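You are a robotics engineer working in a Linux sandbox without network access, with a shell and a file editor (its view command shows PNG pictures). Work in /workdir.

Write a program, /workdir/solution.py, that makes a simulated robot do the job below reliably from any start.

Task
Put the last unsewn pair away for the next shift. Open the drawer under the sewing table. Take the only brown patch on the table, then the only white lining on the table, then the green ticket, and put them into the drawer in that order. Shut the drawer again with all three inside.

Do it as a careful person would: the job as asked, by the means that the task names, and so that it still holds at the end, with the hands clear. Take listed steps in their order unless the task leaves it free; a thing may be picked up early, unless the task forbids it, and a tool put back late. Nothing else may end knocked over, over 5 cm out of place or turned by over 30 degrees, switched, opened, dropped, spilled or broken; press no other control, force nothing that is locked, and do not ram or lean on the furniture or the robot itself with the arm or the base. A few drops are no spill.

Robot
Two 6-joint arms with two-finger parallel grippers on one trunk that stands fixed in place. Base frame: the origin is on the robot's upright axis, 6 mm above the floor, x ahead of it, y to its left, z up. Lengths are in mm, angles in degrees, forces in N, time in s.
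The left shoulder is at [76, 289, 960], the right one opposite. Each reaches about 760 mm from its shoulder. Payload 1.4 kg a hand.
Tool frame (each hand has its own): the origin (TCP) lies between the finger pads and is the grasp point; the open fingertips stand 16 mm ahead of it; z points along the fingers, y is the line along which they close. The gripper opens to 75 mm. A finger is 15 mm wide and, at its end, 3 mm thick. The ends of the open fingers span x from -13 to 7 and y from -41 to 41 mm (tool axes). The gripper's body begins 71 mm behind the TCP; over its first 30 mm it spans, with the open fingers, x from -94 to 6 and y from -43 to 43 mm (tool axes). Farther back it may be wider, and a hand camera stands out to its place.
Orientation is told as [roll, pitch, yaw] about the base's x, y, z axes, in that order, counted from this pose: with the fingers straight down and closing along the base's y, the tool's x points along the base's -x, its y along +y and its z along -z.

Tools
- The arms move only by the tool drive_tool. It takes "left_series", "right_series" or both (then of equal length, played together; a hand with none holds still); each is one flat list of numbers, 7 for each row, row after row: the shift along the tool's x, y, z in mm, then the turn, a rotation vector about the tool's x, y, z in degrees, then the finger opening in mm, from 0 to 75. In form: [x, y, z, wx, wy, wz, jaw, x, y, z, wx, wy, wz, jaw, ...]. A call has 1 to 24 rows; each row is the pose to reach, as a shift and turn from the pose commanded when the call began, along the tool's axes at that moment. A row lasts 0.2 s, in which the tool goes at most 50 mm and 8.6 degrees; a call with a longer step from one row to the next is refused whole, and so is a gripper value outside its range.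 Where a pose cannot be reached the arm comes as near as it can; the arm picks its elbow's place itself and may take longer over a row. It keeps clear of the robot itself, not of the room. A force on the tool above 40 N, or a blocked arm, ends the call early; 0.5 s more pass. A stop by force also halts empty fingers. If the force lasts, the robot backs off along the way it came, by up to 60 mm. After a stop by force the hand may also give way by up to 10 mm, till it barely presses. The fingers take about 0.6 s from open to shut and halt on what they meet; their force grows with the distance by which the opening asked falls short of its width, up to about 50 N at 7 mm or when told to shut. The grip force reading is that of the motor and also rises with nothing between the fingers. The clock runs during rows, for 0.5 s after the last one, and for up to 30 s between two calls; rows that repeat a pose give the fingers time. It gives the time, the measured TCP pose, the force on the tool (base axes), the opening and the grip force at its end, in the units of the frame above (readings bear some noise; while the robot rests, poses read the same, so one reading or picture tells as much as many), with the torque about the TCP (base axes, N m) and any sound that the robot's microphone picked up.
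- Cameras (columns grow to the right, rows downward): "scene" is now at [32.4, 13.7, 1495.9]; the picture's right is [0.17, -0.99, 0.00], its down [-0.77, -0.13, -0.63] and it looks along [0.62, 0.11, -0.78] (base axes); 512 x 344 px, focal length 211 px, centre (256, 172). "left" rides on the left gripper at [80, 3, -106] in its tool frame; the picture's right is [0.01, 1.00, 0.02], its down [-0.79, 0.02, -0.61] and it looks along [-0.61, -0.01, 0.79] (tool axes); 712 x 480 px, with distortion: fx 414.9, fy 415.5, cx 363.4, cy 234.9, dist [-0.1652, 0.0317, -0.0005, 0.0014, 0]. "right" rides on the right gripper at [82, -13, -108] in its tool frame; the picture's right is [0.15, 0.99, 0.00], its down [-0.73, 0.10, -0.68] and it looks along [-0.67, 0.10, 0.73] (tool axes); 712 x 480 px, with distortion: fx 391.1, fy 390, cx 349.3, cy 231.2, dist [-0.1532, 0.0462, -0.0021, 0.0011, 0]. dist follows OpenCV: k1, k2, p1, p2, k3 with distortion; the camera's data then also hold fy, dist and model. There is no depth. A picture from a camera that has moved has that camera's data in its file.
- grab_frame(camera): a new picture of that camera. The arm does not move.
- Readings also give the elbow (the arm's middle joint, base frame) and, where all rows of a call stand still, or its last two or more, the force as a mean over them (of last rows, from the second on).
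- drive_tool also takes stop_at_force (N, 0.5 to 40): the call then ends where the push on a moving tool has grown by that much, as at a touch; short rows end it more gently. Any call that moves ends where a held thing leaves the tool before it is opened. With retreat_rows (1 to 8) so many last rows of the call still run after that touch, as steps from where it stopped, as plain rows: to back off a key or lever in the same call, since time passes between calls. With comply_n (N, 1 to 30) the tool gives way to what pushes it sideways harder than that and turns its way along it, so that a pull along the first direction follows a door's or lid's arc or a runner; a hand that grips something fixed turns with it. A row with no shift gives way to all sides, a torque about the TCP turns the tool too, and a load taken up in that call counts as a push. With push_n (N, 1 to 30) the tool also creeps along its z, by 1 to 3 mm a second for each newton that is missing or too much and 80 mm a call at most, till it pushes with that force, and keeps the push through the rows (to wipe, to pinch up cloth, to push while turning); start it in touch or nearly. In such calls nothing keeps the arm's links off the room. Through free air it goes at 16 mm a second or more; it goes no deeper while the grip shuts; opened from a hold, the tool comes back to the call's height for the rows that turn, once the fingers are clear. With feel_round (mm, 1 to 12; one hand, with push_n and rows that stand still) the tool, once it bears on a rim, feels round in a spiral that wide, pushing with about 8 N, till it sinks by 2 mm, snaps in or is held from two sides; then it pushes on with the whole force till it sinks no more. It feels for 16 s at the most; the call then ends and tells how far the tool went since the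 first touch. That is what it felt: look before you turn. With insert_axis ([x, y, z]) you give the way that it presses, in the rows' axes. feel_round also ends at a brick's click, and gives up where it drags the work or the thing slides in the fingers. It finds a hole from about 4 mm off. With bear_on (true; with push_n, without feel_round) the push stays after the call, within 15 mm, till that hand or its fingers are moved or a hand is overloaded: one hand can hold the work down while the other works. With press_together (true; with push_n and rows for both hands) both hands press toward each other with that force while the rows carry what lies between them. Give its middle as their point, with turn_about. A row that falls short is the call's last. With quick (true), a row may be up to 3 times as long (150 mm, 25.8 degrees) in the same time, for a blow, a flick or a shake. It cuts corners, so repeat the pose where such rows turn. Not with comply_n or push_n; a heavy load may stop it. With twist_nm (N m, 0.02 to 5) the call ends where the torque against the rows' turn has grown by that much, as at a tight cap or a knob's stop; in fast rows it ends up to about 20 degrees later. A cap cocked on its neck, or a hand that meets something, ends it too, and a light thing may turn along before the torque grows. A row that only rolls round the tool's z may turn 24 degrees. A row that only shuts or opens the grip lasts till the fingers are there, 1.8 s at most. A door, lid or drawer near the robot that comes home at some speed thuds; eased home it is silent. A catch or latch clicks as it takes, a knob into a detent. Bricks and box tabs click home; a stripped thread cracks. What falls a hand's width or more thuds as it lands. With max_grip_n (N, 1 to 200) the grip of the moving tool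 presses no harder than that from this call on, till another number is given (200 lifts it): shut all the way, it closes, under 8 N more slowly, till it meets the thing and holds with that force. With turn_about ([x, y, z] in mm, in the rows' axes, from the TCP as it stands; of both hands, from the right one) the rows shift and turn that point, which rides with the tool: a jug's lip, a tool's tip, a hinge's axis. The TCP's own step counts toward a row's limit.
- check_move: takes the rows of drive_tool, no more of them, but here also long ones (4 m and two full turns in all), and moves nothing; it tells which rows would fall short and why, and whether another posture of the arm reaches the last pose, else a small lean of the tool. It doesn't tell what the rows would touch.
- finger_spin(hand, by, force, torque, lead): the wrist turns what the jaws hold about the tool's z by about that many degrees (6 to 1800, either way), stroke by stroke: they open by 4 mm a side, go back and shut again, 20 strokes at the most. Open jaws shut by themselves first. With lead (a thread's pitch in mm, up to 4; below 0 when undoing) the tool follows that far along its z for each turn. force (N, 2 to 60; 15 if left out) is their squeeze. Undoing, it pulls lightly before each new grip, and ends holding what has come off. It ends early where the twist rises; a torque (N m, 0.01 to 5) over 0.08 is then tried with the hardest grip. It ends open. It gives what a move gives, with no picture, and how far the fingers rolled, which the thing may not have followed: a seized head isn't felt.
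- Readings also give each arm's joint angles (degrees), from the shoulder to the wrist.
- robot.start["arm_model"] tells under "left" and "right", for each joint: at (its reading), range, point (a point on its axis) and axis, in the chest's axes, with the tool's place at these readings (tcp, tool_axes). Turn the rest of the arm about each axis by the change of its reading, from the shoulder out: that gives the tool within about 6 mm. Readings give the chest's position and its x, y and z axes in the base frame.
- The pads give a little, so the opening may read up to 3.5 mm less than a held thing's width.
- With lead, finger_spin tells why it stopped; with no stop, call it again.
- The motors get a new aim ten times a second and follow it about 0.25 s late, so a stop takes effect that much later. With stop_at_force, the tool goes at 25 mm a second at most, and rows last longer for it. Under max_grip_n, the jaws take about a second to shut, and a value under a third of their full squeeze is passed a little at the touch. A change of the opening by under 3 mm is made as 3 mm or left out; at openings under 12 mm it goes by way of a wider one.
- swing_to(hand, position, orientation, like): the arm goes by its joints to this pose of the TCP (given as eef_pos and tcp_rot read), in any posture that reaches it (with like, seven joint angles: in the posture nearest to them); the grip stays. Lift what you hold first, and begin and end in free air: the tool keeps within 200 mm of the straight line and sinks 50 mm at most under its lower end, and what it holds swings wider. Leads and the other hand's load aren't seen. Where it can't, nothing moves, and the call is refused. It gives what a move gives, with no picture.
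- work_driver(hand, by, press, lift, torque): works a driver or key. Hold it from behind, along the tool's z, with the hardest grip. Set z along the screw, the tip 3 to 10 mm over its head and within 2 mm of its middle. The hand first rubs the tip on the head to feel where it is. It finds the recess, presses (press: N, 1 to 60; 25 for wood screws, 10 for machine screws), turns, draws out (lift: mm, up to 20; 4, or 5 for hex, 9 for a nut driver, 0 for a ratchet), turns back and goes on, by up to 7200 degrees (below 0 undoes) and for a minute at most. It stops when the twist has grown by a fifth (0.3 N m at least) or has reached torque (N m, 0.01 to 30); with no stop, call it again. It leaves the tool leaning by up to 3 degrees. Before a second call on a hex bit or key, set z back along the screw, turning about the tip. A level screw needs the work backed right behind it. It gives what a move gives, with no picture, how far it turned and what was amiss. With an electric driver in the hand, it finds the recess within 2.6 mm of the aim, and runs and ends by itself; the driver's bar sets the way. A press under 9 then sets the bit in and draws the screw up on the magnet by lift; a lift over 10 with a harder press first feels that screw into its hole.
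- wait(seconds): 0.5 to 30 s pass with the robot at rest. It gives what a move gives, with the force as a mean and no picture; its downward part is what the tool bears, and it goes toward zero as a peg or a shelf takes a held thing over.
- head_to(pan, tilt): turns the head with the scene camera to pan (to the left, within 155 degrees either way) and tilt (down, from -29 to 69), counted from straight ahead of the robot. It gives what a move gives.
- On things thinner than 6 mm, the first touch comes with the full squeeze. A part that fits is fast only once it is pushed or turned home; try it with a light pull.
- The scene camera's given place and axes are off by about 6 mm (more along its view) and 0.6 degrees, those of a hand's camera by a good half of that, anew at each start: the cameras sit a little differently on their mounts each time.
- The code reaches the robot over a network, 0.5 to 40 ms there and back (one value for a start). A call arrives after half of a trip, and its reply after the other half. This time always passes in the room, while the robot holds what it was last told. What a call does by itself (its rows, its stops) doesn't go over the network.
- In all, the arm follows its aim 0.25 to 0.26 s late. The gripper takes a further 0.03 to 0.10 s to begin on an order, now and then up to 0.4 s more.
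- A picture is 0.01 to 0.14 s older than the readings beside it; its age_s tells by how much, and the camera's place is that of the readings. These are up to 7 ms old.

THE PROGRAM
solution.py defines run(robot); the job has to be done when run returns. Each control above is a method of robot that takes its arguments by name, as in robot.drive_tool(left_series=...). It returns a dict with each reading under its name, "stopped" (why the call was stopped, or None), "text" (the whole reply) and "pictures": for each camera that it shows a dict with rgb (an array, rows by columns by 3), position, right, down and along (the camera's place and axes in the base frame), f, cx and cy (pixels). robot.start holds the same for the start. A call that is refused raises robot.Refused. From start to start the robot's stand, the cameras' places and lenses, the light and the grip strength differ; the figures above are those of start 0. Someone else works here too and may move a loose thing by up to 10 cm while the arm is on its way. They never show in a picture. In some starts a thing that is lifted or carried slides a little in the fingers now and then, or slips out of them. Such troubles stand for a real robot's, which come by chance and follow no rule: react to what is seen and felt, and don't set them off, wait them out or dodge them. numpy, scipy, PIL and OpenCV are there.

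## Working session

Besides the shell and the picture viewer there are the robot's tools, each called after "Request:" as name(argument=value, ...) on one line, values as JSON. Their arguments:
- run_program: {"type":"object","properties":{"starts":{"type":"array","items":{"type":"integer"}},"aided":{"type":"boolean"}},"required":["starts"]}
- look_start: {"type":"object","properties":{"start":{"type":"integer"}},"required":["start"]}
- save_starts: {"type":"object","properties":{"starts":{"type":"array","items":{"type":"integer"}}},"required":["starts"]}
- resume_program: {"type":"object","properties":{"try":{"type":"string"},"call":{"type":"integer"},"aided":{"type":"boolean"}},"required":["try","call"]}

Start 0 reads:
clock: 0.0
left_eef_pos: [322.7, 84.1, 928.4]
left_tcp_rot: [-0.5, 0.0, 0.1]
left_force: [0.2, 0.6, 0.0]
left_torque: [-0.05, -0.03, 0.03]
left_gripper_width: 75.0
left_finger_force: 0.1
left_joint angles: [35.0, 23.2, 0.0, 88.3, 68.3, 89.6, 35.0]
left_elbow: [162.0, 229.2, 1202.9]
right_eef_pos: [403.5, -261.8, 927.4]
right_tcp_rot: [-0.5, 0.7, 0.0]
right_force: [-0.6, 0.0, 0.3]
right_torque: [0.0, 0.0, 0.02]
right_gripper_width: 75.0
right_finger_force: 0.1
right_joint angles: [5.8, 27.4, 0.0, 82.6, 70.8, 90.4, 5.9]
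right_elbow: [201.0, -286.0, 1194.1]
chest position: [-0.1, -0.1, 959.9]
chest axes: [[1.0, 0.0, 0.0], [0.0, 1.0, 0.0], [0.0, 0.0, 1.0]]
head pan, tilt: [9.9, 51.2]
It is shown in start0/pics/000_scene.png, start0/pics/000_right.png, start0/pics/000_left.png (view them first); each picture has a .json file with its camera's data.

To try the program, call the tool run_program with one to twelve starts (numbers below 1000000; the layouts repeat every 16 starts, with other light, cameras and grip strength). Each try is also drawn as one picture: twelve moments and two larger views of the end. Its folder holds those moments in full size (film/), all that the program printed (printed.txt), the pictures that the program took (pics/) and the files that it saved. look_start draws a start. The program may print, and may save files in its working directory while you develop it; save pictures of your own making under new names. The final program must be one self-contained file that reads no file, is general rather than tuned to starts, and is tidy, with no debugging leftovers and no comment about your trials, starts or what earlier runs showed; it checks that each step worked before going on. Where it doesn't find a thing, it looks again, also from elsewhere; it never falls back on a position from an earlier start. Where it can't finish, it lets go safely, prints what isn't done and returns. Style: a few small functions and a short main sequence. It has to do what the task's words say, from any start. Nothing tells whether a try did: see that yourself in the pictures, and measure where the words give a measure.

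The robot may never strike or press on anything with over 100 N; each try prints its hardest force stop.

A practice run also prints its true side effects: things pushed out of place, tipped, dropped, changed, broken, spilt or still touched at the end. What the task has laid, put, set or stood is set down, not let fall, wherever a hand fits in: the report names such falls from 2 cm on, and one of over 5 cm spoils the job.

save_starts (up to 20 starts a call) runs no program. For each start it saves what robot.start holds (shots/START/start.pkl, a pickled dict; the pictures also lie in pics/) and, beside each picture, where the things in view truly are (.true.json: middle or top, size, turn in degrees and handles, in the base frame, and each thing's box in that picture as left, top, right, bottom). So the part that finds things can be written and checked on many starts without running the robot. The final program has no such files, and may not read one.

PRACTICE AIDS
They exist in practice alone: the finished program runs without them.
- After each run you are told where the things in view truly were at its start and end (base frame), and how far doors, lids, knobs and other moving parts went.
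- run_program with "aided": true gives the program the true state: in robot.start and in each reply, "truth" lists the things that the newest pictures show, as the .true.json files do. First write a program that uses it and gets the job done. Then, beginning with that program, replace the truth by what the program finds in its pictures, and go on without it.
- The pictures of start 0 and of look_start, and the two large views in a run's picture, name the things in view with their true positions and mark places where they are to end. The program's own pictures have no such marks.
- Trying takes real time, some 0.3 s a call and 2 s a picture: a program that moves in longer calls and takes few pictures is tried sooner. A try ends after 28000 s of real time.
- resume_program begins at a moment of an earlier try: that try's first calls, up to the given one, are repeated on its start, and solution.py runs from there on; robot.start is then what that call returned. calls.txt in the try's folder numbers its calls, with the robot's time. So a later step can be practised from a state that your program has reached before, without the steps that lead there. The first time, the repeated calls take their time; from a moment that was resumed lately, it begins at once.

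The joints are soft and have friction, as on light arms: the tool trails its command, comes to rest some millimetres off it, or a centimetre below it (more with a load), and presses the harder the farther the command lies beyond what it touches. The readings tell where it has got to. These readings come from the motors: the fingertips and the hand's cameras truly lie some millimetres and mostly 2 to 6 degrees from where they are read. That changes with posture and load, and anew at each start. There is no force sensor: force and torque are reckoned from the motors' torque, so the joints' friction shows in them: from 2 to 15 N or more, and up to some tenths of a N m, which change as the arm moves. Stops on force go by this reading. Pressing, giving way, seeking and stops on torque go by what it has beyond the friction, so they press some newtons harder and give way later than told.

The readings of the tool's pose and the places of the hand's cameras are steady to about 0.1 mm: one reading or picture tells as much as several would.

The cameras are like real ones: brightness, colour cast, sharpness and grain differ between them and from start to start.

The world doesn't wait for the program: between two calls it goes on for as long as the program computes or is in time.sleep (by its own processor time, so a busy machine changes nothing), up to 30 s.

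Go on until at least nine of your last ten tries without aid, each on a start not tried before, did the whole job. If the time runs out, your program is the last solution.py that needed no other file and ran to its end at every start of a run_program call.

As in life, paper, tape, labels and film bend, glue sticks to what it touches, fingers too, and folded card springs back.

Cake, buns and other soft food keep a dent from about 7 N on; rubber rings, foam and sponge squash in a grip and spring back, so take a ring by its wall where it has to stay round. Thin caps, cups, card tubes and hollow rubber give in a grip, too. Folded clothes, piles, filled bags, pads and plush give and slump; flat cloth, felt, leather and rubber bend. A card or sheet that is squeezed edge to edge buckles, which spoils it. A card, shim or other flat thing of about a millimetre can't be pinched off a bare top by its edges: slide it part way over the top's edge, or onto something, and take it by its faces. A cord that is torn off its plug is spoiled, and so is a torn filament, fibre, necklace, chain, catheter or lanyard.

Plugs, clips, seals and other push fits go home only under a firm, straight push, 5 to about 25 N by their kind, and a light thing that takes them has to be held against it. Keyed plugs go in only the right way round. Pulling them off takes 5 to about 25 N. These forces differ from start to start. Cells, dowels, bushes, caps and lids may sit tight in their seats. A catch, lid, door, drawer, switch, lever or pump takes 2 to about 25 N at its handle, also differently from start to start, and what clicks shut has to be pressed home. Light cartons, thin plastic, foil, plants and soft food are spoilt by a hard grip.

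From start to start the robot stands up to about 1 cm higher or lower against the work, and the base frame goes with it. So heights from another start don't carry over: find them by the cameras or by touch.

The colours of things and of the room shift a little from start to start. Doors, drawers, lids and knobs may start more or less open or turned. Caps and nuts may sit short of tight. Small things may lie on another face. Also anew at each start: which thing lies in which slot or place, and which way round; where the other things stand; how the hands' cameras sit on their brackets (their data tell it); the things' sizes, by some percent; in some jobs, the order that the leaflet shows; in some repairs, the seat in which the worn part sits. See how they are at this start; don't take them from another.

```bash
cd /workdir; ls -laR . | head -50; cat start0/pics/*.json; nproc; python3 -c "import cv2, scipy, numpy; print(cv2.__version__, scipy.__version__, numpy.__version__)"; python3 --version
```

```text
.:
total 16
drwxr-xr-x  4 agent agent 4096 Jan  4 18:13 .
drwxr-xr-x 22 root  root  4096 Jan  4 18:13 ..
drwxr-xr-x  2 agent agent 4096 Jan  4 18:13 pics
drwxr-xr-x  3 agent agent 4096 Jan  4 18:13 start0

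./pics:
total 8
drwxr-xr-x 2 agent agent 4096 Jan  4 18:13 .
drwxr-xr-x 4 agent agent 4096 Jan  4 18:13 ..

./start0:
total 12
drwxr-xr-x 3 agent agent 4096 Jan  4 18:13 .
drwxr-xr-x 4 agent agent 4096 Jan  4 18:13 ..
drwxr-xr-x 2 agent agent 4096 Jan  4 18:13 pics

./start0/pics:
total 1016
drwxr-xr-x 2 agent agent   4096 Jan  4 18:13 .
drwxr-xr-x 3 agent agent   4096 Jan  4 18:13 ..
-rw-r--r-- 1 agent agent    276 Jan  1  1970 000_left.json
-rw-r--r-- 1 agent agent 341133 Jan  1  1970 000_left.png
-rw-r--r-- 1 agent agent    275 Jan  1  1970 000_right.json
-rw-r--r-- 1 agent agent 412648 Jan  1  1970 000_right.png
-rw-r--r-- 1 agent agent    194 Jan  1  1970 000_scene.json
-rw-r--r-- 1 agent agent 261275 Jan  1  1970 000_scene.png
{"position": [242.2, 88.5, 1034.8], "right": [-0.0131, 0.9995, -0.0274], "down": [0.7936, 0.0272, 0.6079], "along": [0.6083, -0.0138, -0.7936], "f": 414.9, "cx": 363.4, "cy": 234.9, "fy": 415.5, "dist": [-0.1652, 0.0317, -0.0005, 0.0014, 0], "model": "radial", "age_s": 0.028}{"position": [323.3, -272.8, 1036.7], "right": [-0.1451, 0.9894, -0.0031], "down": [0.7364, 0.11, 0.6676], "along": [0.6609, 0.0946, -0.7445], "f": 391.1, "cx": 349.3, "cy": 231.2, "fy": 390.0, "dist": [-0.1532, 0.0462, -0.0021, 0.0011, 0], "model": "radial", "age_s": 0.033}{"position": [32.4, 13.7, 1495.9], "right": [0.1716, -0.9852, 0.0], "down": [-0.7683, -0.1338, -0.6259], "along": [0.6167, 0.1074, -0.7799], "f": 210.6, "cx": 256.0, "cy": 172.0, "age_s": 0.029}2
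4.12.0 1.16.1 2.3.5
Python 3.13.15
```

View /workdir/start0/pics/000_scene.png

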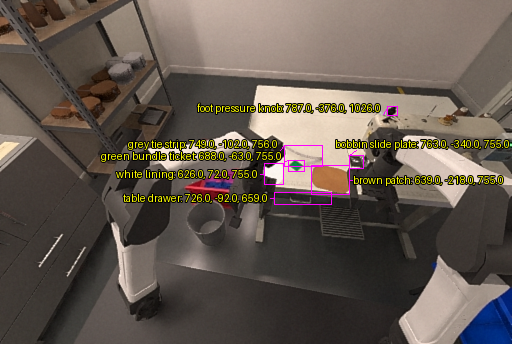

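View /workdir/start0/pics/000_right.png

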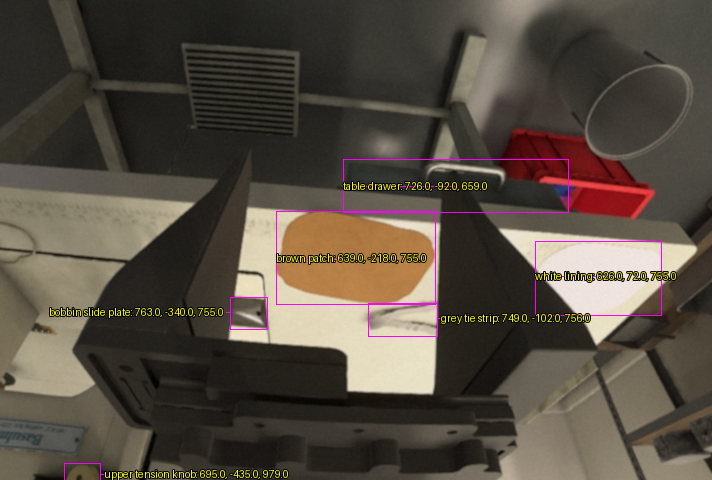

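View /workdir/start0/pics/000_left.png

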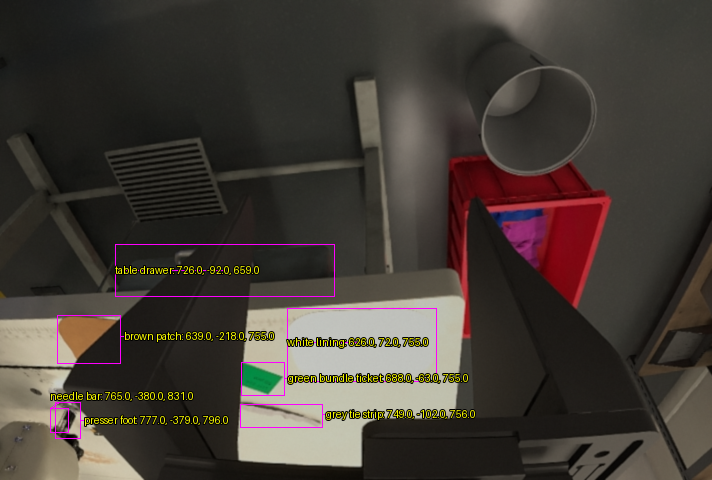

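Request:
save_starts(starts=[0,1,2,3,4,5,6,7,8,9,10,11,12,13,14,15])

```text
shots/0: start.pkl, pics/000_scene.true.json, pics/000_right.true.json, pics/000_left.true.json
shots/1: start.pkl, pics/000_scene.true.json, pics/000_right.true.json, pics/000_left.true.json
shots/2: start.pkl, pics/000_scene.true.json, pics/000_right.true.json, pics/000_left.true.json
shots/3: start.pkl, pics/000_scene.true.json, pics/000_right.true.json, pics/000_left.true.json
shots/4: start.pkl, pics/000_scene.true.json, pics/000_right.true.json, pics/000_left.true.json
shots/5: start.pkl, pics/000_scene.true.json, pics/000_right.true.json, pics/000_left.true.json
shots/6: start.pkl, pics/000_scene.true.json, pics/000_right.true.json, pics/000_left.true.json
shots/7: start.pkl, pics/000_scene.true.json, pics/000_right.true.json, pics/000_left.true.json
shots/8: start.pkl, pics/000_scene.true.json, pics/000_right.true.json, pics/000_left.true.json
shots/9: start.pkl, pics/000_scene.true.json, pics/000_right.true.json, pics/000_left.true.json
shots/10: start.pkl, pics/000_scene.true.json, pics/000_right.true.json, pics/000_left.true.json
shots/11: start.pkl, pics/000_scene.true.json, pics/000_right.true.json, pics/000_left.true.json
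shots/12: start.pkl, pics/000_scene.true.json, pics/000_right.true.json, pics/000_left.true.json
shots/13: start.pkl, pics/000_scene.true.json, pics/000_right.true.json, pics/000_left.true.json
shots/14: start.pkl, pics/000_scene.true.json, pics/000_right.true.json, pics/000_left.true.json
shots/15: start.pkl, pics/000_scene.true.json, pics/000_right.true.json, pics/000_left.true.json
```

Request:
look_start(start=1)

```text
clock: 0.0
left_eef_pos: [289.8, 164.3, 1016.8]
left_tcp_rot: [-0.4, 0.2, 0.0]
left_force: [-0.7, 0.4, 0.0]
left_torque: [-0.04, -0.01, 0.02]
left_gripper_width: 75.2
left_finger_force: 0.2
left_joint angles: [26.1, 7.8, 0.0, 87.8, 84.3, 89.6, 26.1]
left_elbow: [110.0, 275.1, 1222.0]
right_eef_pos: [310.6, -115.4, 965.3]
right_tcp_rot: [0.1, 0.5, 0.1]
right_force: [-0.7, -0.8, -0.1]
right_torque: [-0.01, 0.01, -0.01]
right_gripper_width: 75.2
right_finger_force: 0.0
right_joint angles: [31.9, 17.0, 0.0, 88.4, 75.0, 89.6, 31.8]
right_elbow: [143.1, -249.1, 1211.9]
chest position: [0.1, 0.0, 959.9]
chest axes: [[1.0, 0.0, 0.0], [0.0, 1.0, 0.0], [0.0, 0.0, 1.0]]
head pan, tilt: [-4.0, 57.8]
pictures: runs/002_start1/pics/000_scene.png, runs/002_start1/pics/000_right.png, runs/002_start1/pics/000_left.png
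```

```bash
cd /workdir; cat shots/0/pics/000_scene.true.json; echo; cat shots/0/pics/000_right.true.json; echo; python3 -c "
import pickle
s=pickle.load(open('shots/0/start.pkl','rb'))
for k,v in s.items():
    if k=='pictures':
        for c,p in v.items(): print(c,{a:(b if a!='rgb' else b.shape) for a,b in p.items()})
    else: print(k,repr(v))
"
```

```text
{"time_s": 0.0, "things": [{"name": "table drawer", "centre": [726.0, -92.0, 659.0], "handles": [[547.0, -104.0, 673.0]], "moves": "slides", "axis": [-1.0, -0.06, 0.0], "now": 0.0, "shut_open": [0.0, 230.0], "box": [274, 192, 331, 204]}, {"name": "brown patch", "centre": [639.0, -218.0, 755.0], "corners": [[699.0, -151.0, 755.0], [592.0, -144.0, 755.0], [575.0, -278.0, 755.0], [687.0, -292.0, 755.0]], "top_z": 755.0, "own_corners": [[592.0, -144.0, 755.0], [575.0, -278.0, 755.0], [687.0, -292.0, 755.0], [704.0, -157.0, 755.0]], "lies_open": 1.0, "box": [311, 165, 349, 194]}, {"name": "white lining", "centre": [626.0, 72.0, 755.0], "corners": [[678.0, 139.0, 755.0], [570.0, 136.0, 755.0], [573.0, 5.0, 755.0], [681.0, 7.0, 755.0]], "top_z": 755.0, "own_corners": [[570.0, 136.0, 755.0], [573.0, 5.0, 755.0], [686.0, 13.0, 755.0], [678.0, 139.0, 755.0]], "lies_open": 1.0, "box": [264, 163, 283, 184]}, {"name": "green bundle ticket", "centre": [688.0, -63.0, 755.0], "corners": [[725.0, -56.0, 755.0], [682.0, -28.0, 755.0], [651.0, -69.0, 755.0], [694.0, -98.0, 755.0]], "top_z": 755.0, "own_corners": [[682.0, -28.0, 755.0], [651.0, -69.0, 755.0], [694.0, -98.0, 755.0], [725.0, -56.0, 755.0]], "lies_open": 1.0, "box": [288, 160, 304, 171]}, {"name": "upper tension knob", "centre": [695.0, -435.0, 979.0], "handles": [[695.0, -435.0, 979.0]], "moves": "turns", "axis": [1.0, 0.06, 0.0], "pivot": [701.0, -434.0, 979.0], "now":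 -0.0, "shut_open": [-180.0, 180.0]}, {"name": "needle bar", "centre": [765.0, -380.0, 831.0], "moves": "slides", "axis": [0.0, 0.0, -1.0], "now": 0.0, "shut_open": [-1.0, 32.0]}, {"name": "bobbin slide plate", "centre": [763.0, -340.0, 755.0], "handles": [[761.0, -322.0, 756.0]], "moves": "slides", "axis": [-0.06, 1.0, 0.0], "now": 0.0, "shut_open": [0.0, 50.0], "box": [349, 155, 363, 168]}, {"name": "foot pressure knob", "centre": [787.0, -376.0, 1026.0], "handles": [[787.0, -376.0, 1022.0]], "moves": "turns", "axis": [0.0, 0.0, -1.0], "pivot": [787.0, -376.0, 1004.0], "now": 0.0, "shut_open": [-180.0, 180.0], "box": [387, 106, 397, 115]}, {"name": "presser foot", "centre": [777.0, -379.0, 796.0], "moves": "slides", "axis": [0.0, 0.0, 1.0], "now": 12.0, "shut_open": [0.0, 12.0]}, {"name": "grey tie strip", "centre": [749.0, -102.0, 756.0], "corners": [[813.0, -3.0, 755.0], [802.0, 6.0, 755.0], [691.0, -100.0, 755.0], [745.0, -178.0, 762.0]], "top_z": 771.0, "own_corners": [[691.0, -100.0, 755.0], [802.0, 6.0, 755.0], [813.0, -3.0, 755.0], [703.0, -94.0, 755.0]], "lies_open": 1.0, "box": [284, 145, 322, 166]}]}
{"time_s": 0.0, "things": [{"name": "table drawer", "centre": [726.0, -92.0, 659.0], "handles": [[547.0, -104.0, 673.0]], "moves": "slides", "axis": [-1.0, -0.06, 0.0], "now": 0.0, "shut_open": [0.0, 230.0], "box": [343, 159, 568, 212]}, {"name": "brown patch", "centre": [639.0, -218.0, 755.0], "corners": [[699.0, -151.0, 755.0], [592.0, -144.0, 755.0], [575.0, -278.0, 755.0], [687.0, -292.0, 755.0]], "top_z": 755.0, "own_corners": [[592.0, -144.0, 755.0], [575.0, -278.0, 755.0], [687.0, -292.0, 755.0], [704.0, -157.0, 755.0]], "lies_open": 1.0, "box": [276, 211, 435, 304]}, {"name": "white lining", "centre": [626.0, 72.0, 755.0], "corners": [[678.0, 139.0, 755.0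], [570.0, 136.0, 755.0], [573.0, 5.0, 755.0], [681.0, 7.0, 755.0]], "top_z": 755.0, "own_corners": [[570.0, 136.0, 755.0], [573.0, 5.0, 755.0], [686.0, 13.0, 755.0], [678.0, 139.0, 755.0]], "lies_open": 1.0, "box": [535, 241, 661, 315]}, {"name": "green bundle ticket", "centre": [688.0, -63.0, 755.0], "corners": [[725.0, -56.0, 755.0], [682.0, -28.0, 755.0], [651.0, -69.0, 755.0], [694.0, -98.0, 755.0]], "top_z": 755.0, "own_corners": [[682.0, -28.0, 755.0], [651.0, -69.0, 755.0], [694.0, -98.0, 755.0], [725.0, -56.0, 755.0]], "lies_open": 1.0}, {"name": "upper tension knob", "centre": [695.0, -435.0, 979.0], "handles": [[695.0, -435.0, 979.0]], "moves": "turns", "axis": [1.0, 0.06, 0.0], "pivot": [701.0, -434.0, 979.0], "now": -0.0, "shut_open": [-180.0, 180.0], "box": [64, 463, 100, 487]}, {"name": "needle bar", "centre": [765.0, -380.0, 831.0], "moves": "slides", "axis": [0.0, 0.0, -1.0], "now": 0.0, "shut_open": [-1.0, 32.0]}, {"name": "bobbin slide plate", "centre": [763.0, -340.0, 755.0], "handles": [[761.0, -322.0, 756.0]], "moves": "slides", "axis": [-0.06, 1.0, 0.0], "now": 0.0, "shut_open": [0.0, 50.0], "box": [230, 297, 267, 329]}, {"name": "foot pressure knob", "centre": [787.0, -376.0, 1026.0], "handles": [[787.0, -376.0, 1022.0]], "moves": "turns", "axis": [0.0, 0.0, -1.0], "pivot": [787.0, -376.0, 1004.0], "now": 0.0, "shut_open": [-180.0, 180.0]}, {"name": "presser foot", "centre": [777.0, -379.0, 796.0], "moves": "slides", "axis": [0.0, 0.0, 1.0], "now": 12.0, "shut_open": [0.0, 12.0]}, {"name": "grey tie strip", "centre": [749.0, -102.0, 756.0], "corners": [[813.0, -3.0, 755.0], [802.0, 6.0, 755.0], [691.0, -100.0, 755.0], [745.0, -178.0, 762.0]], "top_z": 771.0, "own_corners": [[691.0, -100.0, 755.0], [802.0, 6.0, 755.0], [813.0, -3.0, 755.0], [703.0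, -94.0, 755.0]], "lies_open": 1.0, "box": [368, 303, 437, 336]}]}
stopped None
text 'clock: 0.0\nleft_eef_pos: [322.7, 84.1, 928.4]\nleft_tcp_rot: [-0.5, 0.0, 0.1]\nleft_force: [0.2, 0.6, 0.0]\nleft_torque: [-0.05, -0.03, 0.03]\nleft_gripper_width: 75.0\nleft_finger_force: 0.1\nleft_joint angles: [35.0, 23.2, 0.0, 88.3, 68.3, 89.6, 35.0]\nleft_elbow: [162.0, 229.2, 1202.9]\nright_eef_pos: [403.5, -261.8, 927.4]\nright_tcp_rot: [-0.5, 0.7, 0.0]\nright_force: [-0.6, 0.0, 0.3]\nright_torque: [0.0, 0.0, 0.02]\nright_gripper_width: 75.0\nright_finger_force: 0.1\nright_joint angles: [5.8, 27.4, 0.0, 82.6, 70.8, 90.4, 5.9]\nright_elbow: [201.0, -286.0, 1194.1]\nchest position: [-0.1, -0.1, 959.9]\nchest axes: [[1.0, 0.0, 0.0], [0.0, 1.0, 0.0], [0.0, 0.0, 1.0]]\nhead pan, tilt: [9.9, 51.2]'
clock 0.0
left_eef_pos [322.7, 84.1, 928.4]
left_tcp_rot [-0.5, 0.0, 0.1]
left_force [0.2, 0.6, 0.0]
left_torque [-0.05, -0.03, 0.03]
left_gripper_width 75.0
left_finger_force 0.1
left_joint angles [35.0, 23.2, 0.0, 88.3, 68.3, 89.6, 35.0]
left_elbow [162.0, 229.2, 1202.9]
right_eef_pos [403.5, -261.8, 927.4]
right_tcp_rot [-0.5, 0.7, 0.0]
right_force [-0.6, 0.0, 0.3]
right_torque [0.0, 0.0, 0.02]
right_gripper_width 75.0
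right_finger_force 0.1
right_joint angles [5.8, 27.4, 0.0, 82.6, 70.8, 90.4, 5.9]
right_elbow [201.0, -286.0, 1194.1]
chest position [-0.1, -0.1, 959.9]
chest axes [[1.0, 0.0, 0.0], [0.0, 1.0, 0.0], [0.0, 0.0, 1.0]]
head pan, tilt [9.9, 51.2]
scene {'position': array([  32.4,   13.7, 1495.9]), 'right': array([ 0.1716, -0.9852,  0.    ]), 'down': array([-0.7683, -0.1338, -0.6259]), 'along': array([ 0.6167,  0.1074, -0.7799]), 'f': 210.6, 'cx': 256.0, 'cy': 172.0, 'age_s': 0.029, 'rgb': (344, 512, 3)}
right {'position': array([ 323.3, -272.8, 1036.7]), 'right': array([-0.1451,  0.9894, -0.0031]), 'down': array([0.7364, 0.11  , 0.6676]), 'along': array([ 0.6609,  0.0946, -0.7445]), 'f': 391.1, 'cx': 349.3, 'cy': 231.2, 'fy': 390.0, 'dist': array([-0.1532,  0.0462, -0.0021,  0.0011,  0.    ]), 'model': 'radial', 'age_s': 0.033, 'rgb': (480, 712, 3)}
left {'position': array([ 242.2,   88.5, 1034.8]), 'right': array([-0.0131,  0.9995, -0.0274]), 'down': array([0.7936, 0.0272, 0.6079]), 'along': array([ 0.6083, -0.0138, -0.7936]), 'f': 414.9, 'cx': 363.4, 'cy': 234.9, 'fy': 415.5, 'dist': array([-0.1652,  0.0317, -0.0005,  0.0014,  0.    ]), 'model': 'radial', 'age_s': 0.028, 'rgb': (480, 712, 3)}
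arm_model {'left': {'at': [34.97, 23.24, 0.0, 88.27, 68.27, 89.6, 35.04], 'range': [[-148.0, 173.0], [-88.0, 118.0], [0.0, 0.0], [2.0, 175.0], [-88.0, 88.0], [2.0, 178.0], [-118.0, 118.0]], 'point': [[60.0, 300.0, -40.9], [76.4, 288.5, 0.0], [76.4, 288.5, 0.0], [161.7, 228.8, 242.6], [366.6, 85.6, 208.6], [399.2, 62.8, 134.8], [366.8, 85.2, 99.3]], 'axis': [[0.0, 0.0, -1.0], [0.5731, 0.8195, 0.0], [0.0, 0.0, 0.0], [0.5731, 0.8195, 0.0], [0.5731, 0.8195, 0.0], [0.8195, -0.5731, 0.004], [0.0007, 0.008, 1.0]], 'slides': [False, False, False, False, False, False, False], 'tcp': [322.7, 84.1, -31.7], 'tool_axes': [[-1.0, -0.0012, 0.0007], [-0.0012, 1.0, -0.0079], [-0.0007, -0.008, -1.0]]}, 'right': {'at': [5.83, 27.43, 0.0, 82.57, 70.76, 90.43, 5.87], 'range': [[-148.0, 173.0], [-88.0, 118.0], [0.0, 0.0], [2.0, 175.0], [-88.0, 88.0], [2.0, 178.0], [-118.0, 118.0]], 'point': [[60.0, -300.0, -40.9], [79.9, -297.9, 0.0], [79.9, -297.9, 0.0], [200.9, -285.6, 234.3], [450.3, -260.1, 206.9], [488.7, -256.2, 132.4], [448.9, -260.5, 97.6]], 'axis': [[0.0, 0.0, 1.0], [-0.1016, 0.9948, 0.0], [0.0, 0.0, 0.0], [-0.1016, 0.9948, 0.0], [-0.1016, 0.9948, 0.0], [-0.9947, -0.1016, 0.0131], [-0.0123, -0.0088, -0.9999]], 'slides': [False, False, False, False, False, False, False], 'tcp': [403.3, -261.7, -32.8], 'tool_axes': [[-0.9999, 0.0007, 0.0123], [0.0006, 1.0, -0.0088], [-0.0123, -0.0088, -0.9999]]}}
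```

```bash
cd /workdir; mkdir -p dev; cat > dev/mont.py <<'E'
import pickle,cv2,numpy as np
for cam in ['scene','left','right']:
  for h in range(2):
    ims=[]
    for i in range(h*8,h*8+8):
        s=pickle.load(open(f'shots/{i}/start.pkl','rb'))
        im=s['pictures'][cam]['rgb'][:,:,::-1].copy()
        if cam=='scene': im=cv2.resize(im,None,fx=1.4,fy=1.4,interpolation=cv2.INTER_CUBIC)
        cv2.putText(im,str(i),(5,25),0,0.9,(0,255,255),2)
        ims.append(im)
    cv2.imwrite(f'dev/m_{cam}{h}.png',np.vstack([np.hstack(ims[r*2:r*2+2]) for r in range(4)]))
E
python3 dev/mont.py
```

```text
(no output)
```

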